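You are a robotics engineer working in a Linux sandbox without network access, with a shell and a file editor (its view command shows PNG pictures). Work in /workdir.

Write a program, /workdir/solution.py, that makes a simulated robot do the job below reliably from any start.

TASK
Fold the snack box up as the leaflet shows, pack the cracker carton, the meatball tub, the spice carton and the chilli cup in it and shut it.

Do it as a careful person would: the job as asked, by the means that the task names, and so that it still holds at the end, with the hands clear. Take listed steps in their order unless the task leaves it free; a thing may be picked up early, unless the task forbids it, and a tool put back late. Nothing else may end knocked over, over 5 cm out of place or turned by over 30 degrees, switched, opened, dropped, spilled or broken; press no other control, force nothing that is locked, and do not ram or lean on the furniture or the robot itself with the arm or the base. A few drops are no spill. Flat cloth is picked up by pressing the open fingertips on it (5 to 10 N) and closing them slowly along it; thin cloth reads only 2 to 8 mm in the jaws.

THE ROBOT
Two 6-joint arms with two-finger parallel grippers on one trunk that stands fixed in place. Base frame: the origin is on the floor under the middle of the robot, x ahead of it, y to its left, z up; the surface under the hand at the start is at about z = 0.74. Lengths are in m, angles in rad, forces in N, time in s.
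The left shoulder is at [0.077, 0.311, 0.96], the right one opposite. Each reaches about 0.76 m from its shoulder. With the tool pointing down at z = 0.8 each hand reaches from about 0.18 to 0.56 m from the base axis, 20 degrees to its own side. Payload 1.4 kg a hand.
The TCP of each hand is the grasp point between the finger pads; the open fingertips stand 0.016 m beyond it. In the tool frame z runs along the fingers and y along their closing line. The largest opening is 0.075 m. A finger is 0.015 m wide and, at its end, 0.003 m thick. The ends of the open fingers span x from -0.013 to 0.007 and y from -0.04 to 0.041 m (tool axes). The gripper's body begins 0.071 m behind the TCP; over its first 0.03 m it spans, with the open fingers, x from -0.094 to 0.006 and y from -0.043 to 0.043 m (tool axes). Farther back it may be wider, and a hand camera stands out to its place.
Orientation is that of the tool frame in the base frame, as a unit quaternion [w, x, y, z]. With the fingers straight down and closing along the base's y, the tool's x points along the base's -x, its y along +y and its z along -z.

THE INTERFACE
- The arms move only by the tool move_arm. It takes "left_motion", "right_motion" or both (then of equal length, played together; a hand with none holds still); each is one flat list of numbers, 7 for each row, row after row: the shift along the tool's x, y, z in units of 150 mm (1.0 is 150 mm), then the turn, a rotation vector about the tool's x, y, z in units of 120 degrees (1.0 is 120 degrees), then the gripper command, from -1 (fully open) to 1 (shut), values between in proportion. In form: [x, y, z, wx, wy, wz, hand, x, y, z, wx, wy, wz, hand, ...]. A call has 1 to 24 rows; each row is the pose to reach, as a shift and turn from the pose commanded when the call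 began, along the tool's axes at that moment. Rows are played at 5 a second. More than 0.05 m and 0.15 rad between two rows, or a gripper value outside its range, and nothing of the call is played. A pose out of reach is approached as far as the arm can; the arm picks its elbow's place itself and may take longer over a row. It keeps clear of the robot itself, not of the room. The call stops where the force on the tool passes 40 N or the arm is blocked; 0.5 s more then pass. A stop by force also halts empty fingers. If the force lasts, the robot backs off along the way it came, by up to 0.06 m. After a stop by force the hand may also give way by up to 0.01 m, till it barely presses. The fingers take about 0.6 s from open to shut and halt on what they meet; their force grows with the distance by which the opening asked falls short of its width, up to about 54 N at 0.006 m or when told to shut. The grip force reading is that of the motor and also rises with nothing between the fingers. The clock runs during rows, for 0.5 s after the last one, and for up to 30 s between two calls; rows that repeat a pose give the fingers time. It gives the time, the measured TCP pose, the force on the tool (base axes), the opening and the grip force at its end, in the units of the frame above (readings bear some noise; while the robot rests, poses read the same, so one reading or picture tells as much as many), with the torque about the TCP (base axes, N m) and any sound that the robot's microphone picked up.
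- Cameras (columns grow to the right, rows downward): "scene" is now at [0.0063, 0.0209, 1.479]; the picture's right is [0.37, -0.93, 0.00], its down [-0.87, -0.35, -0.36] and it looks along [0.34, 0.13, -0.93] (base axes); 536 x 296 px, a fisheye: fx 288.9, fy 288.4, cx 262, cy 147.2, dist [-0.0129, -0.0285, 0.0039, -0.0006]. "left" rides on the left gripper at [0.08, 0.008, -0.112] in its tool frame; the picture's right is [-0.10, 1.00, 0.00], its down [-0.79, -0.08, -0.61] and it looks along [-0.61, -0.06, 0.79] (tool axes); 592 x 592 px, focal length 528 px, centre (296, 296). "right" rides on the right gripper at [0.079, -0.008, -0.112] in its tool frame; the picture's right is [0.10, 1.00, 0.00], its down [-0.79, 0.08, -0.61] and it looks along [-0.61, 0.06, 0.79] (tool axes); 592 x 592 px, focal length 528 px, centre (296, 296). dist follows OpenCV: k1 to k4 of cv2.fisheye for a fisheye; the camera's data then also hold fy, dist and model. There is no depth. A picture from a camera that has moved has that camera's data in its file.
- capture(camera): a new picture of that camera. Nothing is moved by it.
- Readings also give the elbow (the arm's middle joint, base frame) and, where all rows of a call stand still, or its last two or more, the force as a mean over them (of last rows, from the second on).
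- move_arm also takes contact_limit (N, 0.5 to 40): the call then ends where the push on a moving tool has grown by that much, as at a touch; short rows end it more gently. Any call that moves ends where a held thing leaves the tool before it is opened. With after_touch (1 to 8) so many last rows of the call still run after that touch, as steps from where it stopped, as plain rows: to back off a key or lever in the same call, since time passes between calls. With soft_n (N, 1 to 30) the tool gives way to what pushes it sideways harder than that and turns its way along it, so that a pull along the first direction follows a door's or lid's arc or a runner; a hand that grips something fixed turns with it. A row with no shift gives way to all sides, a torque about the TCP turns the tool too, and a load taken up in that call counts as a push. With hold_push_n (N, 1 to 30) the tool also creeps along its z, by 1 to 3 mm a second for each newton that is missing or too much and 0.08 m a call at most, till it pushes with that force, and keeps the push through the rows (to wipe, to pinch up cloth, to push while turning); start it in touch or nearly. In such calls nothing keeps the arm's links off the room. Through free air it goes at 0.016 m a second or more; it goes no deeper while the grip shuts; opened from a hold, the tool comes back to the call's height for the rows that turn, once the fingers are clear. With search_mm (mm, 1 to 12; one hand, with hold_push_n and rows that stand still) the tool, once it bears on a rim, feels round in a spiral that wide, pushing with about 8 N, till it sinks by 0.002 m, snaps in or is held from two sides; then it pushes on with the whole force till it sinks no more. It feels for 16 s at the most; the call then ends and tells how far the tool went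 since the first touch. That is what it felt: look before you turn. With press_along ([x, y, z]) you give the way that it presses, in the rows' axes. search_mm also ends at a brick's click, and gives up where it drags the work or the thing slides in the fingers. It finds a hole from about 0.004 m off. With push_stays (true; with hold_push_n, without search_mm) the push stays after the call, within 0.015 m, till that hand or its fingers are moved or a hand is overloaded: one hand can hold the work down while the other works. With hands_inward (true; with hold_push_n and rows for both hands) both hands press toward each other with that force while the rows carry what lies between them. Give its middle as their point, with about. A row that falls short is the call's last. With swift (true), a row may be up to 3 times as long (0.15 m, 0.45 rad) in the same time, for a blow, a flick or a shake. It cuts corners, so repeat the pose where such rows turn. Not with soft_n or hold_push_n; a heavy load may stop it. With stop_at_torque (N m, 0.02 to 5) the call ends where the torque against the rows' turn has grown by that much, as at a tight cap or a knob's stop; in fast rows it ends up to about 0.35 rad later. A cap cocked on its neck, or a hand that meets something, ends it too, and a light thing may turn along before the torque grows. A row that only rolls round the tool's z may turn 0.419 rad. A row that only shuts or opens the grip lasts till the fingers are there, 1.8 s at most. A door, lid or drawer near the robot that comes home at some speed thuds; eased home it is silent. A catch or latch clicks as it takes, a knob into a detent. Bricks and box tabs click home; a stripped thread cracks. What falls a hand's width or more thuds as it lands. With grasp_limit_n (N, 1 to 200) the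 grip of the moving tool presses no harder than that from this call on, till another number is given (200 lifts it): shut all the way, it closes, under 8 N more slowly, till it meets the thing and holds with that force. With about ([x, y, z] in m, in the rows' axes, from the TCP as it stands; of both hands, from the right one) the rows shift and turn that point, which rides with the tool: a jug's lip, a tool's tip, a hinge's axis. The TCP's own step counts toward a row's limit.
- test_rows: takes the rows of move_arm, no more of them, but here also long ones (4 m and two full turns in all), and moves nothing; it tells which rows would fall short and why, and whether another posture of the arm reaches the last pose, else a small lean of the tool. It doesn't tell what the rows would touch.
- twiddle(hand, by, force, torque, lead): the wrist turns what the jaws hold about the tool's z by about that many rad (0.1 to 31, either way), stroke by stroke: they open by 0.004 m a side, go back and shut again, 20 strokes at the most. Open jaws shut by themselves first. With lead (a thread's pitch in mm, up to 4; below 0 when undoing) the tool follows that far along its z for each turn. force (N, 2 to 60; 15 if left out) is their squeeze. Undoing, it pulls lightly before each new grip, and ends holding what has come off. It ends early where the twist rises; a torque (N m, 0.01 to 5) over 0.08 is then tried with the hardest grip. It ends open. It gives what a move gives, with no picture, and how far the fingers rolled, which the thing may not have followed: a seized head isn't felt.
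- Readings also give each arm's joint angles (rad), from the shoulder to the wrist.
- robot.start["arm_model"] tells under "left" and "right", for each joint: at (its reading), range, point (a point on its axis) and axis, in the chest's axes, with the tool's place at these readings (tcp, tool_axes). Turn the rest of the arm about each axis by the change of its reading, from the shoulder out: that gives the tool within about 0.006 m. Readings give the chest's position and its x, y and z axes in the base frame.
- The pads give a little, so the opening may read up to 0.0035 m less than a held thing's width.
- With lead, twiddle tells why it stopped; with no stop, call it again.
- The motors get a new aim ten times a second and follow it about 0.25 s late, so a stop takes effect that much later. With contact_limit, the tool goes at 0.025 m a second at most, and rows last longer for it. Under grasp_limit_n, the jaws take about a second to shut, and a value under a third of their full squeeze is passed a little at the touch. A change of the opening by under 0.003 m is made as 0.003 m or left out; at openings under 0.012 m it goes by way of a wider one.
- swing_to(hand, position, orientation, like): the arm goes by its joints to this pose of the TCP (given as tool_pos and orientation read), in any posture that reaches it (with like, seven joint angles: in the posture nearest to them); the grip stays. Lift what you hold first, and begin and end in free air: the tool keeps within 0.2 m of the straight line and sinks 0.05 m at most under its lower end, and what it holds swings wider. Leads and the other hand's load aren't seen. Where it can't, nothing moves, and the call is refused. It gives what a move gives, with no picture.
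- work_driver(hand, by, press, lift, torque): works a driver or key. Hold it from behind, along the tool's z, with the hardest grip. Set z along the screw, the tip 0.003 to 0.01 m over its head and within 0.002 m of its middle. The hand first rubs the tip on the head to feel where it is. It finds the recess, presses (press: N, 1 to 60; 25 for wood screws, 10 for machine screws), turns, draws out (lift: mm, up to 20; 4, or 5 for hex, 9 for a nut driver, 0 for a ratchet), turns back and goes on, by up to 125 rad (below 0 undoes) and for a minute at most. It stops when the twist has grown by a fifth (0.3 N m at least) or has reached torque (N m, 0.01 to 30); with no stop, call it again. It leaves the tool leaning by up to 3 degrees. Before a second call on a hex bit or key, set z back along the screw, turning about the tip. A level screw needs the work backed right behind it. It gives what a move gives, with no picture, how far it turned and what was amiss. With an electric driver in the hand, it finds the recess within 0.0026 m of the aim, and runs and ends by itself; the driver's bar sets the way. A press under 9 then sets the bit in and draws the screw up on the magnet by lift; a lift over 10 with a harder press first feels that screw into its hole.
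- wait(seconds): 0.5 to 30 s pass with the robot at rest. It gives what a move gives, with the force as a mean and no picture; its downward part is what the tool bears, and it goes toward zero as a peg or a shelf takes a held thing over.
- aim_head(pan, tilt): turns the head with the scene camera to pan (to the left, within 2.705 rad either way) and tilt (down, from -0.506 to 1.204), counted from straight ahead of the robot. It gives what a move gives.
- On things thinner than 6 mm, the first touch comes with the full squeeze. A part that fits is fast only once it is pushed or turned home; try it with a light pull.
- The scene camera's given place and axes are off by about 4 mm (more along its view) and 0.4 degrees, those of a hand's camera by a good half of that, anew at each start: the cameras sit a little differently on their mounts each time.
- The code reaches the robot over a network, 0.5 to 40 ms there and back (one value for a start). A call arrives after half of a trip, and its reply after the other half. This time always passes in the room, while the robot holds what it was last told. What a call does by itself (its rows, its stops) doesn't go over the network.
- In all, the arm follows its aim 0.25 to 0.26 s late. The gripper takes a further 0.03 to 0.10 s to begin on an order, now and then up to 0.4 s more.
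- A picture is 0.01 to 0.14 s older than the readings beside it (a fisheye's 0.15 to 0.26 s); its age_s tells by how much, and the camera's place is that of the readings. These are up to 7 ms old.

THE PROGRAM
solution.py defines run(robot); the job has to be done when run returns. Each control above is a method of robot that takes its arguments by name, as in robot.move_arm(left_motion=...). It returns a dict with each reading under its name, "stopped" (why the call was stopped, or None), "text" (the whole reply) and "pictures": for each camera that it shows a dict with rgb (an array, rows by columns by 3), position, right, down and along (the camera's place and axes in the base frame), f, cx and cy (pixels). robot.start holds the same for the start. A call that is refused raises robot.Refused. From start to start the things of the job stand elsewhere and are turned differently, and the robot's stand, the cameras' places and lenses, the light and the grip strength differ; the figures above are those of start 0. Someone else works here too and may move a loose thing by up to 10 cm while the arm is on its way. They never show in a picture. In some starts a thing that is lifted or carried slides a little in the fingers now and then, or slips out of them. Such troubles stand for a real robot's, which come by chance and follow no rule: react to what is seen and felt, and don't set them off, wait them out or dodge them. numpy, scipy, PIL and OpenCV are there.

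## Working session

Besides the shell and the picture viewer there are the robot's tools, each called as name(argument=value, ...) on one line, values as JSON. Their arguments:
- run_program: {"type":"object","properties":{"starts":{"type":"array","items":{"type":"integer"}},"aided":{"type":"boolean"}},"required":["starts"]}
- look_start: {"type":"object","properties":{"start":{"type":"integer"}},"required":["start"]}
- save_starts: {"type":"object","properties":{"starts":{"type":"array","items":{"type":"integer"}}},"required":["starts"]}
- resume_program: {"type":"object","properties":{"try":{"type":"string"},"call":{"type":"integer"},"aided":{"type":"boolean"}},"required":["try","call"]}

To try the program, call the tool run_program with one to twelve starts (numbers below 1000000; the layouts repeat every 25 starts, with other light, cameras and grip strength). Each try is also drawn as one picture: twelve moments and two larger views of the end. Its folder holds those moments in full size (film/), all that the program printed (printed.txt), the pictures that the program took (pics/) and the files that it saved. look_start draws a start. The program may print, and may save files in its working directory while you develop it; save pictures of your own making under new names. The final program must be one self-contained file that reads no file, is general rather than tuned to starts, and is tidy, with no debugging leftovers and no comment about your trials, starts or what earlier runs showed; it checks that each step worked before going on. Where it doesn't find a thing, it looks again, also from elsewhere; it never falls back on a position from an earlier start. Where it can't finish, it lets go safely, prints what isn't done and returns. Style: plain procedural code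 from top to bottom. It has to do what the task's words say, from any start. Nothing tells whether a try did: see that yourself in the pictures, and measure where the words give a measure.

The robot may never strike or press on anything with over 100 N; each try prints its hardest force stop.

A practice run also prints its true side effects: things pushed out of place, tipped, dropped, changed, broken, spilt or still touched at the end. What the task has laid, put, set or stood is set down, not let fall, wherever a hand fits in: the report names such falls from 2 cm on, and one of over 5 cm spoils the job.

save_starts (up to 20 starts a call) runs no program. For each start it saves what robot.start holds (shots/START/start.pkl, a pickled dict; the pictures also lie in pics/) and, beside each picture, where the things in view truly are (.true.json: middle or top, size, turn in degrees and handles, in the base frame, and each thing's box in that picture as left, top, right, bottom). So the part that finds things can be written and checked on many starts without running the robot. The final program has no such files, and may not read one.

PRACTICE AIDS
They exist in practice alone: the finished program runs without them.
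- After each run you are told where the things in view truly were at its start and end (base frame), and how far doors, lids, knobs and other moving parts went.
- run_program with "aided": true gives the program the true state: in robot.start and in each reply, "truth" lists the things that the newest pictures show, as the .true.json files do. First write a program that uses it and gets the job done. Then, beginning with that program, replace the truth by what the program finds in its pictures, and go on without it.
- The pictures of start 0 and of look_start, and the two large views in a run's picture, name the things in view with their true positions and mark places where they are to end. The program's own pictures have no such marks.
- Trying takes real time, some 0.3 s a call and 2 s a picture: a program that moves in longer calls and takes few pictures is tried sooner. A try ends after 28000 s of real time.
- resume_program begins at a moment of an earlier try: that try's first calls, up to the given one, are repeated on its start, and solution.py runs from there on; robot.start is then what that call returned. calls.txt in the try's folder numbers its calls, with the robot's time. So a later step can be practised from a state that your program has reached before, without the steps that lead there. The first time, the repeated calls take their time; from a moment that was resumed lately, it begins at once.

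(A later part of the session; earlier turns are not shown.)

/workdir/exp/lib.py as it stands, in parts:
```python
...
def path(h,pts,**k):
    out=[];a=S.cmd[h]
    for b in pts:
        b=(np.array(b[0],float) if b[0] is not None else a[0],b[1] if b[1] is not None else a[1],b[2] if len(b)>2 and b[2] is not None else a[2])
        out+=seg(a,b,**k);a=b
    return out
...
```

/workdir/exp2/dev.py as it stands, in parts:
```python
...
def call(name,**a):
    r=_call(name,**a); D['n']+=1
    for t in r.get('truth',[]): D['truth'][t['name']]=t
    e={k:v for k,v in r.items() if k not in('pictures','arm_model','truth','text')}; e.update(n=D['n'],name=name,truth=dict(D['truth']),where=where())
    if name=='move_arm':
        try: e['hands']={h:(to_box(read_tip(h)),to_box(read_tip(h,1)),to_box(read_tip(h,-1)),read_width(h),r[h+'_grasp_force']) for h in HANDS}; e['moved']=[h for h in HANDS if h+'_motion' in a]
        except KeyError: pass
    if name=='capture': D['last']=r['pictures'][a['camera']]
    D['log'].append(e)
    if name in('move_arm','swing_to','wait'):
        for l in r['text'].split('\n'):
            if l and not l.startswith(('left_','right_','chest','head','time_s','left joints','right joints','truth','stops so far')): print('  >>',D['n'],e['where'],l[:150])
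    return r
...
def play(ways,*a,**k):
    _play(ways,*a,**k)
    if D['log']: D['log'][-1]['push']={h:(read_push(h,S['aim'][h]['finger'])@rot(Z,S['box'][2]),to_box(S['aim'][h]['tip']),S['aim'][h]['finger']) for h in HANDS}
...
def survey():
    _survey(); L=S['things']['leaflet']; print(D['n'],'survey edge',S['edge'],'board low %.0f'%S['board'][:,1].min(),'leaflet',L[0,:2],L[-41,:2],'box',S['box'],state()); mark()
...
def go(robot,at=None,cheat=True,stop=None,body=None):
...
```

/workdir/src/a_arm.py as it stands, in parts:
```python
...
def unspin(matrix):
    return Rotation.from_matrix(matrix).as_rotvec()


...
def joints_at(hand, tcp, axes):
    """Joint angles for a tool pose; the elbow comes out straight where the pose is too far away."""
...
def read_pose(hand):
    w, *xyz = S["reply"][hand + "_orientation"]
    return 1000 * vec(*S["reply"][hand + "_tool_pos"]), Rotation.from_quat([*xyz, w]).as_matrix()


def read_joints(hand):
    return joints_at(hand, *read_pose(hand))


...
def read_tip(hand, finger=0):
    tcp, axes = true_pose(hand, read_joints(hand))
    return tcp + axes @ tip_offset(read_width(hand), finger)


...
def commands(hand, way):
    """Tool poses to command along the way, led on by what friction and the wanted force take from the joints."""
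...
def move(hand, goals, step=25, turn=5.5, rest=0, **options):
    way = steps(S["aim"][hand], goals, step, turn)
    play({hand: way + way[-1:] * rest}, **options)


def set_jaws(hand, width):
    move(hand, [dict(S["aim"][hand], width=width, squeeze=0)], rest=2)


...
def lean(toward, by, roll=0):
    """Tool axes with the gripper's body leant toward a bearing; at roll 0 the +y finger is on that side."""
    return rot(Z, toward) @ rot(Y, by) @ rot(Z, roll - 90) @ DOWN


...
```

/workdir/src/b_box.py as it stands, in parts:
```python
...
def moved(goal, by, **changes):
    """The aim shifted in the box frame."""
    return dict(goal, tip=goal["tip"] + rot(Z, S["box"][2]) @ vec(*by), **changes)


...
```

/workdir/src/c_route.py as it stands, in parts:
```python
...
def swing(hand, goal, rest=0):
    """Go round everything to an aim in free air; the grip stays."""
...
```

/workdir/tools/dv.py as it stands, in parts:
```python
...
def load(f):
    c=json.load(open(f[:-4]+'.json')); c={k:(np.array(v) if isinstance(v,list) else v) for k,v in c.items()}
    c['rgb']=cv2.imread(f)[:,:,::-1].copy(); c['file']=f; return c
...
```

```bash
cd /workdir; for s in 0 4 10 18 22 23; do echo "== $s"; cut -c1-220 runs/088_start$s/log.txt; done
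```

```text
== 0
6 survey edge 195 board low -41 leaflet [ 541.3 -493.4] [628.7 -82.6] box [ 373.8 -226.3  -23. ]  box 380 -217 y-23 z1 t0
# 6 slide [ 368.  -273.1    0. ]
  >> 24 bring_to:34>slide:92>work:311 stopped in row 1 (left hand): the arm was blocked (hand on something outside); the commanded pose is now the measured one
Trying again: the left or right arm stopped: stopped in row 1 (left hand): the arm was blocked (hand on something outside); the commanded pose is now the measured one
31 t=55  box 381 -222 y-20 z1 t0 | off [-6.7 -8.8  0.3]  8s
# 31 slide [ 368.  -273.1    0. ]
74 t=109  box 364 -258 y-8 z1 t0 | off [-7.  -8.5 -0.1]  9s
# 74 slide [ 368.  -273.1    0. ]
  >> 96 bring_to:34>slide:92>work:311 stopped in row 1 (left hand): the arm was blocked (hand on something outside); the commanded pose is now the measured one
Trying again: the left or right arm stopped: stopped in row 1 (left hand): the arm was blocked (hand on something outside); the commanded pose is now the measured one
103 t=151  box 363 -259 y-8 z1 t0 | off [-6.7 -8.7  0.3]  9s
# 103 slide [ 368.  -273.1    0. ]
  >> 123 bring_to:34>slide:92>work:311 stopped in row 1 (left hand): the arm was blocked (hand on something outside); the commanded pose is now the measured one
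Trying again: the left or right arm stopped: stopped in row 1 (left hand): the arm was blocked (hand on something outside); the commanded pose is now the measured one
130 t=192  box 365 -261 y-7 z1 t0 | off [-6.5 -7.6  0.3]  8s
# 130 slide [ 368.  -273.1    0. ]
  >> 147 bring_to:34>slide:92>work:311 stopped in row 1 (left hand): the arm was blocked (hand on something outside); the commanded pose is now the measured one
Trying again: the left or right arm stopped: stopped in row 1 (left hand): the arm was blocked (hand on something outside); the commanded pose is now the measured one
154 t=230  box 371 -264 y-4 z1 t0 | off [-7.  -8.2  0.2]  7s
178 cal left 11 (2036, 2130) joints [-0.2 -0.2  0.4 -0.1 -1.2  2.9] base [-3.7 -7.7 -2.9] lag [0.1 0.9 0.5 0.4 0.4 0.3] nudge 0.43 62s
203 cal right 11 (1285, 1298) joints [ 0.3  0.4 -0.1 -3.3  2.1 -0.5] base [-18.4  -6.4   2.2] lag [0.1 0.7 0.1 0.  0.4 0.3] nudge 0.30 52s
# 204 lift_side far
237 t=423 Sf=21 Eff=1 Efn=1 Ebf=1 box 369 -265 y-4 z1 t0 | off [ 0.7  0.9 -0.7]  22s
# 237 raise_side far
  >> 261 raise_side:67 stopped in row 8 (left hand): the arm was blocked (hand on something outside); the commanded pose is now the measured one
Trying again: the right or left arm stopped: stopped in row 8 (left hand): the arm was blocked (hand on something outside); the commanded pose is now the measured one
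273 t=484 Sf=78 Efn=1 box 365 -267 y-5 z1 t0 | off [ 0.4  0.7 -0.4]  19s
# 273 carry [ 420.  -273.1    0. ]
Trying again: the jaws did not close on the far side
289 t=513 Sf=76 Efn=1 box 363 -267 y-5 z1 t0 | off [ 0.6  0.7 -0.5]  14s
# 289 carry [ 420.  -273.1    0. ]
Trying again: the jaws did not close on the far side
305 t=546 Sf=74 Efn=1 box 363 -266 y-5 z1 t0 | off [ 0.4  0.1 -0.7]  16s
# 305 carry [ 420.  -273.1    0. ]
  >> 311 bring_to:34>carry:120 right hand out of reach, approached as far as the arm can: row 6 (row 6: joint 4 at its end (1 is at the shoulder); short by 0.01 m and 0.017 rad)
Trying again: the right arm stopped: out of reach
  >> 316 bring_to:34>let_go:63 right hand out of reach, approached as far as the arm can: row 2 (row 2: joint 4 at its end (1 is at the shoulder); short by 0.015 m and 0.0 rad)
FAIL the right arm stopped: out of reach 
END 318 t=565 real 598s Sf=73 Efn=1 box 390 -268 y-3 z1 t0
== 4
6 survey edge 195 board low 5 leaflet [ 551.3 -469.4] [638.7 -58.6] box [ 393.4 -187.     0.5]  box 392 -187 y0 z0 t0
# 6 slide [ 368. -235.    0.]
34 t=58  box 374 -225 y0 z1 t0 | off [ 2.6 -0.8  0.3]  8s
57 cal left 11 (2099, 2212) joints [-0.6  0.  -0.4  2.4 -3.1  0.6] base [ 8.8  1.6 -1.1] lag [0.1 0.7 0.1 0.3 0.4 0.2] nudge 0.38 63s
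82 cal right 11 (1319, 1364) joints [ 0.  -0.5  0.1  3.1 -0.8  0.6] base [18.7 -4.3 -5.1] lag [0.2 0.6 0.4 0.2 0.5 0.3] nudge 0.31 67s
# 83 lift_side far
117 t=249 Sf=21 Eff=1 Efn=1 Ebf=1 box 372 -227 y-1 z1 t0 | off [-0.   1.  -0.1]  23s
# 117 raise_side far
159 t=318 Sf=79 Eff=-1 Efn=1 box 371 -230 y-2 z1 t0 | off [-0.3  1.1 -0. ]  22s
# 159 carry [ 420. -235.    0.]
174 t=347 Sf=79 Eff=-1 Efn=1 box 416 -233 y-1 z1 t0 | off [-1.8  0.5 -0.1]  13s
# 174 lift_side near
208 t=411 Sf=79 Sn=21 Eff=-1 Efn=1 WT=1 box 416 -233 y-1 z1 t0 | off [-0.5  0.8  0.1]  21s
# 208 raise_side near
245 t=473 Sf=79 Sn=77 Eff=-1 Efn=-1 WT=1 box 422 -232 y1 z1 t0 | off [-1.6  1.3  0.2]  19s
# 245 carry [ 368. -235.    0.]
260 t=503 Sf=79 Sn=77 Eff=-1 Efn=-1 WT=1 box 367 -234 y0 z1 t0 | off [-1.2  0.9 -0.3]  14s
# 260 turn_front_ear far
284 t=556 Sf=79 Sn=77 Eff=76 Efn=-1 box 370 -236 y0 z1 t0 | off [-0.9  0.8 -0. ]  20s
# 284 turn_front_ear near
309 t=618 Sf=79 Sn=78 Eff=76 Efn=76 box 367 -235 y-1 z1 t0 | off [-0.  -0.1  0.2]  20s
# 309 roll_front_wall
  >> 318 roll_front_wall:147>raise_front_wall:137 stopped in row 11 (left hand): the force on the tool passed its limit at 40 N (the readings are from after the stop); the commanded pose is now the me
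Trying again: the left arm stopped: stopped in row 11 (left hand): the force on the tool passed its limit at 40 N (the readings are from after the stop); the commanded pose is now the measured one
331 t=664 Sf=77 Sn=78 Eff=75 Efn=75 box 367 -237 y-1 z1 t0 | off [-1.2  0.4  0.2]  21s
# 331 roll_front_wall
  >> 340 roll_front_wall:147>raise_front_wall:137 stopped in row 11 (left hand): the force on the tool passed its limit at 40 N (the readings are from after the stop); the commanded pose is now the me
Trying again: the left arm stopped: stopped in row 11 (left hand): the force on the tool passed its limit at 40 N (the readings are from after the stop); the commanded pose is now the measured one
353 t=710 Sf=75 Sn=77 Eff=75 Efn=75 box 365 -239 y-1 z0 t0 | off [-1.8  0.6  0.2]  20s
# 353 roll_front_wall
  >> 362 roll_front_wall:147>raise_front_wall:137 stopped in row 11 (left hand): the force on the tool passed its limit at 40 N (the readings are from after the stop); the commanded pose is now the me
Trying again: the left arm stopped: stopped in row 11 (left hand): the force on the tool passed its limit at 40 N (the readings are from after the stop); the commanded pose is now the measured one
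375 t=758 Sf=72 Sn=77 Eff=75 Efn=75 box 362 -241 y-1 z1 t0 | off [-0.6  0.5  0.1]  22s
# 375 roll_front_wall
  >> 384 roll_front_wall:147>raise_front_wall:137 stopped in row 11 (left hand): the force on the tool passed its limit at 40 N (the readings are from after the stop); the commanded pose is now the me
Trying again: the left arm stopped: stopped in row 11 (left hand): the force on the tool passed its limit at 40 N (the readings are from after the stop); the commanded pose is now the measured one
397 t=806 Sf=70 Sn=77 Eff=75 Efn=75 box 361 -243 y-1 z1 t0 | off [-0.6  0.5 -0.1]  24s
FAIL the inner wall does not stay folded 
END 397 t=806 real 892s Sf=70 Sn=77 Eff=75 Efn=75 box 361 -243 y-1 z1 t0
== 10
6 survey edge 294 board low 118 leaflet [ 729.2 -394. ] [670.8  22. ] box [ 429.8 -163.    -5.7]  box 435 -170 y-5 z0 t0
# 6 slide [ 368. -235.    0.]
39 t=65  box 379 -242 y1 z1 t0 | off [-5.4  8.2 -0.2]  9s
63 cal left 9 (1643, 1752) joints [-0.1 -0.1 -0.3 -3.9 -0.8 -6. ] base [-17.8   2.3   1.6] lag [0.1 0.7 0.3 0.2 0.5 0.2] nudge 0.45 60s
88 cal right 10 (1091, 1100) joints [-0.5  0.5  0.  -1.9 -0.9 -2.6] base [-9.9  9.  -1.1] lag [0.3 0.5 0.1 0.2 0.4 0.3] nudge 0.26 64s
# 89 lift_side far
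  >> 97 lift_side:14>hold_front:38>press:24 stopped in row 6 (left hand): the arm was blocked (hand on something outside); the commanded pose is now the measured one
Trying again: the left arm stopped: stopped in row 6 (left hand): the arm was blocked (hand on something outside); the commanded pose is now the measured one
110 t=240  box 379 -242 y1 z1 t0 | off [ 0.3 -0.6  0.1]  25s
# 110 lift_side far
140 t=296 Sf=21 Eff=1 Ebf=1 box 377 -245 y0 z1 t0 | off [-0.3  0.1 -0.5]  18s
# 140 raise_side far
  >> 148 raise_side:58>hold_front:38>press:25 stopped in row 1 (left hand): the arm was blocked (hand on something outside); the commanded pose is now the measured one
Trying again: the left arm stopped: stopped in row 1 (left hand): the arm was blocked (hand on something outside); the commanded pose is now the measured one
160 t=337 Sf=21 Eff=1 Ebf=1 box 377 -246 y-1 z1 t0 | off [-0.1 -0.7  0.4]  18s
# 160 raise_side far
  >> 168 raise_side:58>hold_front:38>press:25 stopped in row 1 (left hand): the arm was blocked (hand on something outside); the commanded pose is now the measured one
Trying again: the left arm stopped: stopped in row 1 (left hand): the arm was blocked (hand on something outside); the commanded pose is now the measured one
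180 t=379 Sf=21 Eff=1 Ebf=1 box 378 -247 y-1 z1 t0 | off [-0.7 -0.7  0.3]  18s
# 180 raise_side far
  >> 188 raise_side:58>hold_front:38>press:25 stopped in row 1 (left hand): the arm was blocked (hand on something outside); the commanded pose is now the measured one
Trying again: the left arm stopped: stopped in row 1 (left hand): the arm was blocked (hand on something outside); the commanded pose is now the measured one
200 t=422 Sf=21 Eff=1 Ebf=1 box 378 -248 y-1 z1 t0 | off [-0.1 -0.5  0.2]  18s
# 200 raise_side far
  >> 208 raise_side:58>hold_front:38>press:25 stopped in row 1 (left hand): the arm was blocked (hand on something outside); the commanded pose is now the measured one
Trying again: the left arm stopped: stopped in row 1 (left hand): the arm was blocked (hand on something outside); the commanded pose is now the measured one
221 t=467 Sf=21 Eff=1 Ebf=1 box 378 -249 y-1 z1 t0 | off [ 0.3 -0.8  0.1]  21s
FAIL the far side does not stay folded 
END 221 t=467 real 464s Sf=21 Eff=1 Ebf=1 box 378 -249 y-1 z1 t0
== 18
6 survey edge 288 board low -8 leaflet [ 645.8 -562. ] [ 704.2 -146. ] box [ 486.5 -231.2  -12.8]  box 496 -228 y-13 z0 t0
# 6 slide [ 368.  -240.5    0. ]
  >> 21 bring_to:34>slide:92>work:311 stopped in row 1 (left hand): the arm was blocked (hand on something outside); the commanded pose is now the measured one
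Trying again: the left or right arm stopped: stopped in row 1 (left hand): the arm was blocked (hand on something outside); the commanded pose is now the measured one
29 t=59  box 496 -229 y-12 z1 t0 | off [-8.6 -2.1 -0.7]  11s
# 29 slide [ 368.  -240.5    0. ]
  >> 46 bring_to:34>slide:92>work:311 stopped in row 1 (left hand): the arm was blocked (hand on something outside); the commanded pose is now the measured one
Trying again: the left or right arm stopped: stopped in row 1 (left hand): the arm was blocked (hand on something outside); the commanded pose is now the measured one
54 t=103  box 484 -227 y-11 z1 t0 | off [-8.7 -2.1 -0.3]  11s
# 54 slide [ 368.  -240.5    0. ]
  >> 77 bring_to:34>slide:92>work:311 stopped in row 1 (left hand): the arm was blocked (hand on something outside); the commanded pose is now the measured one
Trying again: the left or right arm stopped: stopped in row 1 (left hand): the arm was blocked (hand on something outside); the commanded pose is now the measured one
85 t=152  box 420 -238 y-6 z1 t0 | off [-8.2 -2.4  0.1]  10s
# 85 slide [ 368.  -240.5    0. ]
111 t=192  box 390 -239 y-3 z1 t0 | off [-7.3 -1.7 -0.1]  9s
# 111 slide [ 368.  -240.5    0. ]
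134 t=228  box 386 -238 y-2 z1 t0 | off [-7.8 -1.6 -0.5]  7s
157 cal left 11 (2254, 2329) joints [ 0.  -0.1  0.5  3.7 -0.3  0.2] base [12.2 -1.3 -3.3] lag [0.2 1.  0.5 0.1 0.3 0.2] nudge 0.61 59s
182 cal right 10 (1127, 1154) joints [-0.9  0.2  0.6 -3.7 -2.9 -0.1] base [-20.5  -2.5   1.1] lag [0.1 0.5 0.1 0.2 0.4 0.3] nudge 0.38 59s
# 183 lift_side far
218 t=420 Sf=21 Eff=1 Ebf=1 box 384 -239 y-3 z1 t0 | off [0.6 0.4 0.2]  20s
# 218 raise_side far
254 t=483 Sf=78 box 383 -243 y-3 z1 t0 | off [ 0.8  0.2 -0.3]  21s
# 254 carry [ 448.  -240.5    0. ]
  >> 261 bring_to:34>carry:120 right hand out of reach, approached as far as the arm can: row 7 (row 7: joint 4 at its end (1 is at the shoulder); short by 0.007 m and 0.017 rad)
Trying again: the right arm stopped: out of reach
  >> 266 bring_to:34>let_go:63 right hand out of reach, approached as far as the arm can: row 2 (row 2: joint 4 at its end (1 is at the shoulder); short by 0.015 m and 0.0 rad)
FAIL the right arm stopped: out of reach 
END 268 t=506 real 540s Sf=78 box 421 -244 y-2 z1 t0
== 22
6 survey edge 243 board low 105 leaflet [ 650.4 -341.5] [679.6  77.5] box [ 482.7 -118.1  -12.7]  box 485 -117 y-13 z0 t0
# 6 slide [ 368. -235.    0.]
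  >> 18 bring_to:34>slide:92>work:311 stopped in row 1 (left hand): the arm was blocked (hand on something outside); the commanded pose is now the measured one
Trying again: the left or right arm stopped: stopped in row 1 (left hand): the arm was blocked (hand on something outside); the commanded pose is now the measured one
26 t=57  box 485 -117 y-13 z1 t0 | off [-2.1 -1.3  0.5]  11s
# 26 slide [ 368. -235.    0.]
  >> 36 bring_to:34>slide:92>work:311 stopped in row 1 (left hand): the arm was blocked (hand on something outside); the commanded pose is now the measured one
Trying again: the left or right arm stopped: stopped in row 1 (left hand): the arm was blocked (hand on something outside); the commanded pose is now the measured one
44 t=97  box 486 -117 y-13 z1 t0 | off [-2.6 -1.8  0.6]  12s
# 44 slide [ 368. -235.    0.]
  >> 54 bring_to:34>slide:92>work:311 stopped in row 1 (left hand): the arm was blocked (hand on something outside); the commanded pose is now the measured one
Trying again: the left or right arm stopped: stopped in row 1 (left hand): the arm was blocked (hand on something outside); the commanded pose is now the measured one
62 t=136  box 486 -118 y-13 z1 t0 | off [-2.3 -1.2  0.6]  10s
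# 62 slide [ 368. -235.    0.]
  >> 72 bring_to:34>slide:92>work:311 stopped in row 1 (left hand): the arm was blocked (hand on something outside); the commanded pose is now the measured one
Trying again: the left or right arm stopped: stopped in row 1 (left hand): the arm was blocked (hand on something outside); the commanded pose is now the measured one
80 t=175  box 487 -118 y-13 z1 t0 | off [-2.8 -1.5  0.7]  11s
# 80 slide [ 368. -235.    0.]
  >> 90 bring_to:34>slide:92>work:311 stopped in row 1 (left hand): the arm was blocked (hand on something outside); the commanded pose is now the measured one
Trying again: the left or right arm stopped: stopped in row 1 (left hand): the arm was blocked (hand on something outside); the commanded pose is now the measured one
98 t=215  box 487 -118 y-12 z1 t0 | off [-2.5 -1.8 -0.3]  12s
# 98 slide [ 368. -235.    0.]
  >> 109 bring_to:34>slide:92>work:311 stopped in row 1 (left hand): the arm was blocked (hand on something outside); the commanded pose is now the measured one
Trying again: the left or right arm stopped: stopped in row 1 (left hand): the arm was blocked (hand on something outside); the commanded pose is now the measured one
117 t=255  box 486 -118 y-12 z1 t0 | off [-2.8 -1.9  0.2]  10s
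FAIL the box could not be moved to where it can be worked on 
END 117 t=255 real 266s  box 486 -118 y-12 z1 t0
== 23
6 survey edge 246 board low -62 leaflet [ 627.1 -489.9] [742.9 -86.1] box [ 415.8 -284.    -1.2]  box 412 -288 y-1 z0 t0
# 6 slide [ 368.  -294.4    0. ]
  >> 21 bring_to:34>slide:92>work:311 stopped in row 1 (left hand): the arm was blocked (hand on something outside); the commanded pose is now the measured one
Trying again: the left or right arm stopped: stopped in row 1 (left hand): the arm was blocked (hand on something outside); the commanded pose is now the measured one
29 t=57  box 412 -288 y-1 z1 t0 | off [ 3.6  3.6 -0.1]  11s
# 29 slide [ 368.  -294.4    0. ]
  >> 42 bring_to:34>slide:92>work:311 stopped in row 1 (left hand): the arm was blocked (hand on something outside); the commanded pose is now the measured one
Trying again: the left or right arm stopped: stopped in row 1 (left hand): the arm was blocked (hand on something outside); the commanded pose is now the measured one
50 t=97  box 412 -289 y-1 z1 t0 | off [ 3.8  4.  -0. ]  11s
# 50 slide [ 368.  -294.4    0. ]
  >> 65 bring_to:34>slide:92>work:311 stopped in row 1 (left hand): the arm was blocked (hand on something outside); the commanded pose is now the measured one
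Trying again: the left or right arm stopped: stopped in row 1 (left hand): the arm was blocked (hand on something outside); the commanded pose is now the measured one
73 t=138  box 407 -288 y-1 z1 t0 | off [ 4.4  3.9 -0.3]  10s
# 73 slide [ 368.  -294.4    0. ]
  >> 86 bring_to:34>slide:92>work:311 stopped in row 1 (left hand): the arm was blocked (hand on something outside); the commanded pose is now the measured one
Trying again: the left or right arm stopped: stopped in row 1 (left hand): the arm was blocked (hand on something outside); the commanded pose is now the measured one
94 t=178  box 408 -289 y-1 z1 t0 | off [ 4.1  4.1 -0.2]  10s
# 94 slide [ 368.  -294.4    0. ]
  >> 107 bring_to:34>slide:92>work:311 stopped in row 1 (left hand): the arm was blocked (hand on something outside); the commanded pose is now the measured one
Trying again: the left or right arm stopped: stopped in row 1 (left hand): the arm was blocked (hand on something outside); the commanded pose is now the measured one
115 t=219  box 408 -289 y-1 z1 t0 | off [ 3.9  3.8 -0.1]  10s
# 115 slide [ 368.  -294.4    0. ]
  >> 129 bring_to:34>slide:92>work:311 stopped in row 1 (left hand): the arm was blocked (hand on something outside); the commanded pose is now the measured one
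Trying again: the left or right arm stopped: stopped in row 1 (left hand): the arm was blocked (hand on something outside); the commanded pose is now the measured one
137 t=259  box 406 -289 y-1 z1 t0 | off [4.2 3.6 0.3]  8s
FAIL the box could not be moved to where it can be worked on 
END 137 t=259 real 268s  box 406 -289 y-1 z1 t0
```

```bash
cd /workdir && sed -n '146,149p' runs/088_start10/calls.txt | cut -c1-400; python3 tools/lv.py 088 10 144 150 Sf l; python3 tools/lv.py 088 10 116 122 Sf l;  python3 tools/lv.py 088 22 8 20 Sf; python3 tools/lv.py 088 0 255 263 Sf; python3 tools/lv.py 088 0 274 280 Sf r;  python3 tools/lv.py 088 4 310 320 Sf,FW
```

```text
146 309.2 s move_arm
147 311.0 s move_arm
148 312.2 s move_arm
149 313.0 s swing_to
144 58>swing:100 |l -5 99 42 (-5 4 -5) F -0.0 1.5 1.5 w0.0 g41 | Sf=21 b 377 -245 0
146 58>press:23 |l -2 97 13 (-2 2 -4) F -0.3 0.8 1.4 w0.0 g42 | Sf=21 b 377 -245 0
147 58>press:24 |l -1 99 -1 (-1 4 -0) F -0.0 -1.0 -14.5 w0.0 g41 | Sf=21 b 377 -246 -1
148 58>press:25 |l 2 92 5 w0.0 g41 | Sf=21 b 377 -246 -1
116 14>press:23 |l -4 93 18 (-4 -2 1) F 0.2 0.4 0.5 w0.0 g41 | Sf=0 b 379 -242 1
117 14>press:24 |l -2 97 -1 (-2 2 -0) F -0.1 -0.7 -13.8 w0.0 g41 | Sf=0 b 380 -243 1
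118 14>press:25 |l -4 96 -1 (-1 -0 0) F -0.1 -0.2 -13.7 w0.0 g42 | Sf=0 b 380 -243 1
119 15>lift_side |l -3 97 -1 (-1 0 0) F -0.1 -0.3 -13.9 w0.0 g41 | Sf=0 b 380 -243 1
120 16>lift_side |l -3 97 -1 (-1 0 0) F -0.1 -0.2 -13.8 w0.0 g42 | Sf=0 b 380 -243 1
121 18>work:311 |l -3 97 -1 (-1 0 0) F -0.1 -0.2 -13.8 w0.0 g41 | Sf=0 b 380 -243 1
122 21>lift_side |l -3 96 -1 (-1 -0 0) F -0.1 -0.2 -13.7 w0.0 g42 | Sf=3 b 380 -243 1
8 86>swing:100 |r -10 -346 106 w0.0 g41 | Sf=0 b 485 -117 -13
9 86>swing:100 |r -1 -201 47 (-0 -1 -0) F -0.1 0.3 -0.0 w0.0 g42 | Sf=0 b 485 -117 -13
10 86>press:23 |r 0 -201 16 (0 -1 -1) F -0.5 0.1 1.0 w0.0 g41 | Sf=0 b 485 -117 -13
11 86>press:24 |r -3 -200 -4 (-3 0 -3) F -1.2 0.1 -6.0 w0.0 g41 | Sf=0 b 485 -117 -13
12 86>press:25 |r -3 -200 -4 (-0 -0 -0) F 0.1 -0.0 -9.1 w0.0 g41 | Sf=0 b 485 -117 -13
13 87>set_jaws: |l -365 553 238 (-2 1 -2) F 0.2 -0.4 1.1 w0.0 g40 | Sf=0 b 485 -117 -13
14 87>swing:100 |l -3 156 48 (-3 -4 1) F 0.6 0.3 -0.5 w0.0 g40 | Sf=0 b 485 -117 -13
15 87>press:23 |l 2 160 17 (2 0 0) F 0.1 -0.2 -0.3 w0.0 g39 | Sf=0 b 485 -117 -13
16 87>press:24 |l -26 169 -23 (-26 9 -22) F -0.4 0.1 -5.0 w0.0 g40 | Sf=0 b 485 -117 -13
17 87>press:25 |l -25 170 -27 (0 1 -4) F -3.3 1.4 -5.0 w0.0 g40 | Sf=0 b 485 -117 -13
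18 92>work:311 |l 129 285 -23 w0.0 g40 |r 72 -79 -1 w0.0 g41 | Sf=0 b 485 -117 -13
255 61>work:311 |l -4 97 -1 (-1 -1 1) F 2.3 -1.4 -14.4 w0.0 g40 |r 108 -46 29 (-3 -1 -4) F -3.7 0.9 0.5 w60.4 g2 | Sf=57 b 363 -266 -7
256 61>work:311 |l -3 97 -1 (-0 -1 1) F 2.5 -1.3 -14.4 w0.0 g41 |r 101 -46 33 (-3 -1 -3) F -3.4 1.2 -0.4 w60.4 g2 | Sf=66 b 363 -266 -7
257 61>work:311 |l -3 97 -1 (-1 -1 1) F 2.6 -0.9 -14.0 w0.0 g41 |r 97 -45 35 (-1 0 -2) F -3.1 1.5 -0.2 w60.4 g2 | Sf=72 b 363 -266 -7
258 62>raise_sid |r 95 -46 34 (-0 -1 -1) F 0.0 0.1 -2.0 w2.3 g54 | Sf=86 b 369 -267 -5
259 63>raise_sid |r 70 -46 27 (-1 -1 -0) F 0.2 0.4 -1.2 w2.3 g54 | Sf=129 b 369 -267 -5
260 66>raise_sid |l -1 97 -1 (2 -1 1) F 2.7 0.1 -13.8 w0.0 g40 |r 60 -45 18 (-4 -0 -3) F -5.4 -0.1 -13.7 w26.2 g2 | Sf=142 b 369 -267 -5
261 67>raise_sid |l -0 90 5 w0.0 g41 |r 79 -46 33 w36.1 g0 | Sf=84 b 368 -267 -5
274 119>set_jaws: |r -27 51 82 (-1 -0 0) F 0.1 0.1 0.5 w30.4 g0 | Sf=78 b 365 -267 -5
275 119>swing:100 |r 109 11 70 (-1 1 -2) F 0.2 -0.3 1.0 w30.4 g0 | Sf=78 b 365 -267 -5
277 119>close_on: |r 98 12 31 (-1 2 2) F 0.1 0.0 -0.4 w30.4 g0 | Sf=78 b 365 -267 -5
278 119>close_on: |r 97 11 27 (-2 1 -2) F 0.2 -0.6 1.7 w9.1 g0 | Sf=78 b 365 -267 -5
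279 63>let_go:63 |r 97 11 27 (-2 1 -2) F 0.3 -0.5 1.3 w2.3 g23 | Sf=76 b 363 -267 -5
280 62>let_go:62 |r 96 11 26 (-0 -0 -1) F 0.1 0.1 0.2 w22.4 g0 | Sf=76 b 363 -267 -5
310 147>set_jaws: |r -47 50 115 (-1 0 -2) F -0.1 -0.3 1.4 w39.6 g0 | Sf=79 FW=0 b 367 -235 -1
311 147>swing:100 |r 104 -68 65 (1 -1 -0) F -0.2 0.1 0.2 w29.5 g0 | Sf=79 FW=0 b 367 -235 -1
313 147>close_on: |r 95 -51 24 (-1 -1 -1) F 0.1 0.2 -0.3 w29.5 g0 | Sf=79 FW=0 b 367 -235 -1
314 147>close_on: |r 95 -49 24 (-1 1 -1) F -0.1 -0.4 0.7 w2.1 g52 | Sf=79 FW=0 b 366 -235 -1
315 147>raise_fro |r 96 -55 48 (-0 -2 -4) F -0.2 -0.1 1.2 w2.1 g52 | Sf=76 FW=0 b 367 -237 -1
318 147>raise_fro |l 1 200 5 w0.0 g40 | Sf=76 FW=0 b 368 -238 -1
```

```bash
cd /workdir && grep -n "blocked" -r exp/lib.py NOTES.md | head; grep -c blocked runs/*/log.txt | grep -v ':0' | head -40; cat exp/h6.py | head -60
```

```text
runs/024_start4/log.txt:2
runs/030_start4/log.txt:1
runs/032_start4/log.txt:8
runs/035_start4/log.txt:1
runs/036_start4/log.txt:7
runs/043_start4/log.txt:5
runs/048_start4/log.txt:1
runs/050_start4/log.txt:1
runs/058_start4/log.txt:1
runs/060_start4/log.txt:1
runs/066_start4/log.txt:1
runs/088_start0/log.txt:10
runs/088_start10/log.txt:10
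runs/088_start18/log.txt:6
runs/088_start22/log.txt:12
runs/088_start23/log.txt:12
import sys; sys.path.insert(0,'/workdir/exp')
from ops import *
def wallgrip(s,y,ly,closing,a,w=2,sq=4,F=(0,0,0),z=25,up=0):
    R=rot(Y,s*(90-a))@tilted(0,ly,closing); p=on_panel('far side' if s>0 else 'near side',(s*(90.5+z),y,1),{('far side' if s>0 else 'near side'):a})
    return at(p+up*Z,R,w,0,F,sq)
def iw(fw,wt,w_,ly,w,u=172,x=0,lx=-30,F=0,off=1):
    ch={'front wall':fw,'wall top':wt,'inner wall':w_}
    p=on_panel('inner wall',(x,u,-off),ch); n=on_panel('inner wall',(x,u,1-off),ch)-p
    return at(p,tilted(lx,ly,90),w,-1,F*n)
def fw(a,ly,r=42,x=0,lx=-30):
    return at(on_panel('front wall',(x,81.5+r,-3),{'front wall':a}),tilted(lx,ly,90),0)
def run(robot):
    start(robot,('059',174)); h='right'; l='left'
    try:
        G=lambda a,**k:wallgrip(1,-50,-22,0,a,**k)
        move(h,[G(70,F=(0,0,-14))],step=10); rep(h,'down')
        def go(P,**k):
            m=both(l,steps(S['aim'][l],P,14,8),close=4,**k); cap('left')
            if m>14: raise Exception('stuck')
        T=lambda y,z,ly:at([0,y,z],tilted(-30,ly,90),0)
        go([T(164,18,42),T(151,35,42)]); go([T(131,55,40)]); go([T(113,68,36)]); go([T(95,74,33)]); go([T(75,76,30)]); mark('fw')
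        move(h,[G(88,F=(0,0,-14))],step=10); rep(h,'up')
        for P in ([(90,35,25,25,0,168)],[(90,55,35,20,15,168)],[(90,75,42,15,30,168)],[(90,90,50,8,40,170)],[(90,90,70,0,30,172)],[(90,90,90,0,25,172)]):
            go([iw(*p,off=3) for p in P],firm=8)
        mark('rolled'); cap('scene')
    except Exception as e: print('FAIL',e)
    finally: finish()
```

```bash
cd /workdir && python3 - <<'E'
import pickle,glob
for r in ('043','058','066','086'):
    L=pickle.load(open(glob.glob(f'runs/{r}_start4')[0]+'/log.pkl','rb'))
    print(r,len(L),[list(e.keys()) for e in L if isinstance(e,dict) and e.get('name','move_arm')=='move_arm'][3:4])
E
grep -n blocked runs/0{24,30,32,35,36,43,48,50,58,60,66}_start4/log.txt | cut -c1-200 | head -30
```

```text
043 78 [['stopped', 'time_s', 'left_tool_pos', 'left_orientation', 'left_wrist_force', 'left_ft_torque', 'left_gripper_width', 'left_grasp_force', 'left_joint angles', 'left_elbow', 'right_tool_pos', 'right_orientation', 'right_wrist_force', 'right_ft_torque', 'right_gripper_width', 'right_grasp_force', 'right_joint angles', 'right_elbow', "right joints allow a turn about the tool's z of", 'chest position', 'chest axes', 'head pan, tilt', 'n', 'name', 'truth', 'args', 'sent0']]
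058 79 [['stopped', 'time_s', 'left_tool_pos', 'left_orientation', 'left_wrist_force', 'left_ft_torque', 'left_gripper_width', 'left_grasp_force', 'left_joint angles', 'left_elbow', 'right_tool_pos', 'right_orientation', 'right_wrist_force', 'right_ft_torque', 'right_gripper_width', 'right_grasp_force', 'right_joint angles', 'right_elbow', "left joints allow a turn about the tool's z of", 'chest position', 'chest axes', 'head pan, tilt', 'n', 'name', 'truth', 'args', 'sent0']]
066 65 [['stopped', 'time_s', 'left_tool_pos', 'left_orientation', 'left_wrist_force', 'left_ft_torque', 'left_gripper_width', 'left_grasp_force', 'left_joint angles', 'left_elbow', 'right_tool_pos', 'right_orientation', 'right_wrist_force', 'right_ft_torque', 'right_gripper_width', 'right_grasp_force', 'right_joint angles', 'right_elbow', "left joints allow a turn about the tool's z of", 'chest position', 'chest axes', 'head pan, tilt', 'n', 'name', 'truth', 'args', 'sent0']]
086 39 [['stopped', 'time_s', 'left_tool_pos', 'left_orientation', 'left_wrist_force', 'left_ft_torque', 'left_gripper_width', 'left_grasp_force', 'left_joint angles', 'left_elbow', 'right_tool_pos', 'right_orientation', 'right_wrist_force', 'right_ft_torque', 'right_gripper_width', 'right_grasp_force', 'right_joint angles', 'right_elbow', "left joints allow a turn about the tool's z of", "right joints allow a turn about the tool's z of", 'chest position', 'chest axes', 'head pan, tilt', 'stops so far', 'n', 'name', 'truth', 'args', 'sent0']]
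runs/024_start4/log.txt:20:  >> 156 stopped in row 2 (right hand): the arm was blocked; the commanded pose is now the measured one
runs/024_start4/log.txt:21:STOP 156 stopped in row 2 (right hand): the arm was blocked; the commanded pose is now the measured one
runs/030_start4/log.txt:5:  >> 38 stopped in row 5 (right hand): the arm was blocked (hand on something outside); the commanded pose is now the measured one
runs/032_start4/log.txt:5:  >> 48 stopped in row 4 (right hand): the arm was blocked (hand on something outside); the commanded pose is now the measured one
runs/032_start4/log.txt:8:  >> 50 stopped in row 2 (right hand): the arm was blocked; the commanded pose is now the measured one
runs/032_start4/log.txt:17:  >> 60 stopped in row 4 (right hand): the arm was blocked (hand on something outside); the commanded pose is now the measured one
runs/032_start4/log.txt:20:  >> 62 stopped in row 2 (right hand): the arm was blocked (hand on something outside); the commanded pose is now the measured one
runs/032_start4/log.txt:22:  >> 63 stopped in row 5 (right hand): the arm was blocked (hand on something outside); the commanded pose is now the measured one
runs/032_start4/log.txt:30:  >> 72 stopped in row 4 (right hand): the arm was blocked (hand on something outside); the commanded pose is now the measured one
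runs/032_start4/log.txt:33:  >> 74 stopped in row 2 (right hand): the arm was blocked (hand on something outside); the commanded pose is now the measured one
runs/032_start4/log.txt:36:  >> 76 stopped in row 2 (right hand): the arm was blocked (hand on something outside); the commanded pose is now the measured one
runs/035_start4/log.txt:1:  >> 35 stopped in row 7 (left hand): the arm was blocked (hand on something outside); the commanded pose is now the measured one
runs/036_start4/log.txt:3:  >> 38 stopped in row 2 (right hand): the arm was blocked (hand on something outside); the commanded pose is now the measured one
runs/036_start4/log.txt:13:  >> 53 stopped in row 2 (left hand): the arm was blocked (hand on something outside); the commanded pose is now the measured one
runs/036_start4/log.txt:15:  >> 54 stopped in row 6 (left hand): the arm was blocked (hand on something outside); the commanded pose is now the measured one
runs/036_start4/log.txt:17:  >> 55 stopped in row 6 (left hand): the arm was blocked (hand on something outside); the commanded pose is now the measured one
runs/036_start4/log.txt:19:  >> 56 stopped in row 19 (left hand): the arm was blocked (hand on something outside); the commanded pose is now the measured one
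runs/036_start4/log.txt:21:  >> 57 stopped in row 15 (left hand): the arm was blocked (hand on something outside); the commanded pose is now the measured one
runs/036_start4/log.txt:23:  >> 58 stopped in row 24 (left hand): the arm was blocked (hand on something outside); the commanded pose is now the measured one
runs/043_start4/log.txt:3:  >> 71 stopped in row 1 (left hand): the arm was blocked (hand on something outside); the commanded pose is now the measured one
runs/043_start4/log.txt:4:  >> 73 stopped in row 1 (left hand): the arm was blocked (hand on something outside); the commanded pose is now the measured one
runs/043_start4/log.txt:5:  >> 74 stopped in row 3 (left hand): the arm was blocked (hand on something outside); the commanded pose is now the measured one
runs/043_start4/log.txt:7:  >> 75 stopped in row 5 (left hand): the arm was blocked (hand on something outside); the commanded pose is now the measured one
runs/043_start4/log.txt:9:  >> 85 stopped in row 3 (left hand): the arm was blocked (hand on something outside); the commanded pose is now the measured one
runs/048_start4/log.txt:17:  >> 52 stopped in row 2 (right hand): the arm was blocked (hand on something outside); the commanded pose is now the measured one
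runs/050_start4/log.txt:17:  >> 54 stopped in row 3 (right hand): the arm was blocked; the commanded pose is now the measured one
runs/058_start4/log.txt:17:  >> 120 stopped in row 1 (left hand): the arm was blocked (hand on something outside); the commanded pose is now the measured one
runs/060_start4/log.txt:9:  >> 225 stopped in row 1 (left hand): the arm was blocked; the commanded pose is now the measured one
runs/066_start4/log.txt:38:  >> 142 stopped in row 4 (right hand): the arm was blocked (hand on something outside); the commanded pose is now the measured one
```

```bash
cd /workdir && sed -i "s/e.update(n=D\['n'\],name=name,truth=dict(D\['truth'\]),where=where())/e.update(n=D['n'],name=name,truth=dict(D['truth']),where=where(),sent0=dict(S.get('sent',{})),args=a)/" exp2/dev.py && cat > solution.py <<'E'
import sys; sys.path.insert(0,'/workdir/exp2')
import dev
from dev import *
def body():
    dev.MOST_SHIFT,dev.MOST_TURN=500,2
    survey(); h='left'; set_jaws(h,0)
    for tip,ax,F in (((330,440),lean(210,0,-90),(0,0,-1)),((330,440),lean(210,20,0),(0,0,-1)),((330,440),lean(210,35,0),(0,0,-1)),((360,440),lean(210,48,0),(0,0,-1)),((360,440),lean(210,40,-90),(0,0,-1)),((350,560),lean(225,35,0),(0,0,-1))):
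        g=aim([*tip,TABLE],ax); swing(h,moved(g,60*Z)); move(h,[moved(g,-25*Z)],step=8); g=aim(read_tip(h),ax); last=None
        try:
            for f in np.arange(4,30,0.5):
                q0=read_joints(h); p0=read_pose(h); gg=dict(g,force=f*vec(*F)); sense=S['sense'][h].copy(); c=commands(h,[gg])[0]; S['sense'][h]=sense
                now=('f',f,'shift %.0f turn %.3f'%(np.linalg.norm(c[0]-p0[0]),np.linalg.norm(unspin(c[1].T@p0[1]))),(joints_at(h,*c)-q0).round(3).tolist())
                play({h:[gg]}); last=now+(S['reply'][h+'_wrist_force'],)
        except Trouble as e: print(str(e)[20:90])
        print(' ok',last); print(' no',now)
        move(h,[moved(dict(S['aim'][h],force=0*Z),60*Z)],step=15)
def run(robot): dev.go(robot,body=body)
E
```

```text
(no output)
```

run_program(starts=[10])

```text
start 10: the program ran to its end; ended at 70 s after 66 calls; force stops 1, the hardest at 40 N; side effects: none; picture: runs/089_start10/film.png
truly, at the start (base frame, m): snack box middle [0.435, -0.17, 0.741], turned 175.0 degrees; cracker carton middle [0.682, 0.206, 0.761], turned -81.0 degrees; snack box inside top [0.434, -0.172, 0.743], turned 175.0 degrees; meatball tub middle [0.47, 0.232, 0.762], turned -81.0 degrees; spice carton middle [0.598, 0.253, 0.76], turned -81.0 degrees; chilli cup middle [0.547, 0.168, 0.761], turned -81.0 degrees; snack box right side middle [0.319, -0.159, 0.741], turned to 0.0 degrees (shut 90.0, open 0.0); snack box right front ear middle [0.329, -0.053, 0.741], turned to -0.0 degrees (shut 90.0, open 0.0); snack box right back ear middle [0.309, -0.265, 0.741], turned to 0.0 degrees (shut 90.0, open 0.0); snack box front wall middle [0.444, -0.064, 0.741], turned to -0.0 degrees (shut 90.0, open 0.0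); snack box wall top middle [0.447, -0.037, 0.741], turned to -0.0 degrees (shut 90.0, open 0.0); snack box inner wall middle [0.449, -0.009, 0.741], turned to 0.0 degrees (shut 90.0, open 0.0); snack box back wall middle [0.425, -0.276, 0.741], turned to -0.0 degrees (shut 90.0, open 0.0); snack box right lid wing middle [0.31, -0.37, 0.741], turned to 0.0 degrees (shut 90.0, open 0.0); snack box left side middle [0.55, -0.181, 0.741], turned to 0.0 degrees (shut 90.0, open 0.0); snack box left front ear middle [0.56, -0.074, 0.741], turned to -0.0 degrees (shut 90.0, open 0.0)
truly, at the end (base frame, m): snack box middle [0.435, -0.17, 0.741], turned 175.0 degrees; cracker carton middle [0.682, 0.206, 0.761], turned -81.0 degrees; snack box inside top [0.434, -0.172, 0.743], turned 175.0 degrees; meatball tub middle [0.47, 0.232, 0.762], turned -81.0 degrees; spice carton middle [0.598, 0.253, 0.76], turned -81.0 degrees; chilli cup middle [0.547, 0.168, 0.761], turned -81.0 degrees; goods board middle [0.575, 0.214, 0.746], turned -81.0 degrees; snack box lid flap middle [0.407, -0.473, 0.741], turned to 0.0 degrees (shut 90.0, open 0.0); snack box right lid wing middle [0.31, -0.37, 0.741], turned to 0.0 degrees (shut 90.0, open 0.0); snack box lid middle [0.416, -0.377, 0.741], turned to 0.0 degrees (shut 90.0, open 0.0); snack box right back ear middle [0.309, -0.265, 0.741], turned to 0.0 degrees (shut 90.0, open 0.0)
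truly, parts that move: snack box right side turns from 90 (shut) to 0 (open) degrees: 0 at the start, 0 to 0 on the way, 0 at the end; snack box right front ear turns from 90 (shut) to 0 (open) degrees: -0 at the start, -0 to -0 on the way, -0 at the end; snack box right back ear turns from 90 (shut) to 0 (open) degrees: 0 at the start, 0 to 0 on the way, 0 at the end; snack box front wall turns from 90 (shut) to 0 (open) degrees: -0 at the start, -0 to -0 on the way, -0 at the end; snack box wall top turns from 90 (shut) to 0 (open) degrees: -0 at the start, -0 to -0 on the way, -0 at the end; snack box inner wall turns from 90 (shut) to 0 (open) degrees: 0 at the start, 0 to 0 on the way, 0 at the end; snack box back wall turns from 90 (shut) to 0 (open) degrees: -0 at the start, -0 to -0 on the way, -0 at the end; snack box right lid wing turns from 90 (shut) to 0 (open) degrees: 0 at the start, 0 to 0 on the way, 0 at the end
```

```bash
cd /workdir && cut -c1-200 runs/089_start10/log.txt | grep -v '>>'
```

```text
6 survey edge 291 board low 120 leaflet [ 729.2 -394. ] [670.8  22. ] box [ 429.8 -163.1   -5.7] 
 ok ('f', np.float64(29.5), 'shift 45 turn 0.037', [-0.003, 0.117, 0.038, -0.118, 0.004, -0.006], [-2.4, -1.8, 30.9])
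 no ('f', np.float64(29.5), 'shift 45 turn 0.037', [-0.003, 0.117, 0.038, -0.118, 0.004, -0.006])
FAIL the left arm stopped: stopped in row 10 (left hand): the force on the tool passed its limit at 40 N (the readings are from after the stop); the commanded pose is now the measured one 
END 66 t=70 real 65s 
```

```bash
cd /workdir && python3 - <<'E'
import pickle,numpy as np
L=pickle.load(open('runs/089_start10/log.pkl','rb'))
for e in L[-9:]:
    print(e['n'],e['name'],e['where'],e['time_s'],e['left_tool_pos'],e['left_wrist_force'],e['left_ft_torque'],e['left_joint angles'],e['sent0']['left'][0].round(),e['stopped'])
L=pickle.load(open('runs/088_start4/log.pkl','rb'))
for e in L[314:321]:
    print(e['n'],e['name'],e['where'],e.get('time_s'),e.get('left_tool_pos'),e.get('left_wrist_force'),e.get('left_ft_torque'),e.get('left_joint angles'),e.get('stopped'))
E
```

```text
58 move_arm  58.4 [0.3291, 0.4402, 0.7558] [0.6, 0.1, 25.4] [0.11, -0.08, 0.03] [-0.487, 0.609, 0.0, 2.0, 0.532, 1.569, 0.037] [318. 436. 720.] None
59 move_arm  59.1 [0.329, 0.4403, 0.7557] [-2.9, -2.0, 29.8] [0.17, -0.2, 0.07] [-0.485, 0.614, 0.0, 1.99, 0.545, 1.571, 0.037] [319. 436. 719.] None
60 move_arm  59.9 [0.3291, 0.4404, 0.7557] [1.7, 0.2, 28.5] [0.1, 0.02, 0.01] [-0.487, 0.609, 0.0, 2.0, 0.532, 1.571, 0.038] [316. 436. 715.] None
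61 move_arm  60.6 [0.3284, 0.4397, 0.7547] [-2.4, -1.8, 30.9] [0.19, -0.12, -0.02] [-0.485, 0.618, 0.0, 1.991, 0.543, 1.573, 0.038] [318. 436. 718.] None
62 move_arm  62.4 [0.3282, 0.439, 0.8145] [-0.1, -0.3, -3.2] [-0.01, -0.04, -0.01] [-0.483, 0.466, 0.0, 1.941, 0.74, 1.569, 0.038] [315. 435. 713.] None
63 move_arm swing:100 65.6 [0.3262, 0.437, 0.8164] [3.3, 1.7, -2.3] [0.03, 0.1, -0.03] [-0.648, 0.086, 0.0, 2.527, 0.18, 1.525, 1.457] [331. 443. 821.] None
64 move_arm  68.1 [0.3262, 0.4383, 0.7503] [-1.4, -1.5, 2.0] [0.08, -0.08, 0.02] [-0.653, 0.372, 0.0, 2.592, -0.175, 1.524, 1.454] [326. 437. 817.] stopped in row 10 (left hand): the force on the tool passed its limit at 40 N (the readings are from after the stop); the commanded pose is now the measured one
65 swing_to recover:278>adopt:205 68.8 [0.326, 0.4378, 0.7501] [-1.1, -0.6, -0.3] [-0.02, -0.02, 0.04] [-0.651, 0.372, 0.0, 2.592, -0.173, 1.524, 1.456] [326. 438. 750.] None
66 swing_to recover:278>adopt:205 69.6 [0.326, 0.4378, 0.7501] [-0.1, -1.0, 0.3] [-0.01, -0.01, -0.01] [-0.651, 0.372, 0.0, 2.592, -0.173, 1.524, 1.456] [326. 438. 750.] None
315 move_arm roll_front_wall:147>raise_front_wall:134 629.3 [0.241, 0.5071, 0.9967] [1.2, 1.2, 1.2] [-0.01, -0.04, 0.01] [-0.813, -0.105, 0.0, 1.85, 1.089, 1.621, -0.052] None
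316 move_arm roll_front_wall:147>raise_front_wall:135>set_jaws:289 630.5 [0.2409, 0.5059, 0.9931] [-0.6, -1.8, -1.2] [0.02, -0.01, 0.04] [-0.813, -0.091, 0.0, 1.85, 1.094, 1.618, -0.052] None
317 move_arm roll_front_wall:147>raise_front_wall:136>swing:100 635.5 [0.3646, -0.0219, 0.8178] [-3.4, 1.4, 1.7] [0.01, -0.01, 0.08] [0.684, 0.449, 0.0, 2.262, -0.408, 1.372, 0.581] None
318 move_arm roll_front_wall:147>raise_front_wall:137 638.4 [0.365, -0.0346, 0.764] [0.2, 0.8, -0.6] [0.05, 0.06, -0.04] [0.716, 0.649, 0.0, 2.206, -0.517, 1.408, 0.625] stopped in row 11 (left hand): the force on the tool passed its limit at 40 N (the readings are from after the stop); the commanded pose is now the measured one
319 swing_to roll_front_wall:147>raise_front_wall:137>recover:278>adopt:205 639.2 [0.3654, -0.0342, 0.7641] [0.1, 0.9, -0.7] [-0.03, -0.01, 0.01] [0.714, 0.649, 0.0, 2.206, -0.517, 1.408, 0.625] None
320 swing_to roll_front_wall:147>raise_front_wall:137>recover:278>adopt:205 639.9 [0.3654, -0.0342, 0.7641] [-0.2, 0.9, -0.2] [-0.01, 0.01, -0.01] [0.714, 0.649, 0.0, 2.206, -0.517, 1.408, 0.625] None
321 move_arm let_go:63 641.3 [0.3574, -0.0209, 0.8078] [2.4, -3.3, -3.7] [-0.05, -0.04, 0.05] [0.698, 0.464, 0.0, 2.269, -0.4, 1.391, 0.614] None
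```

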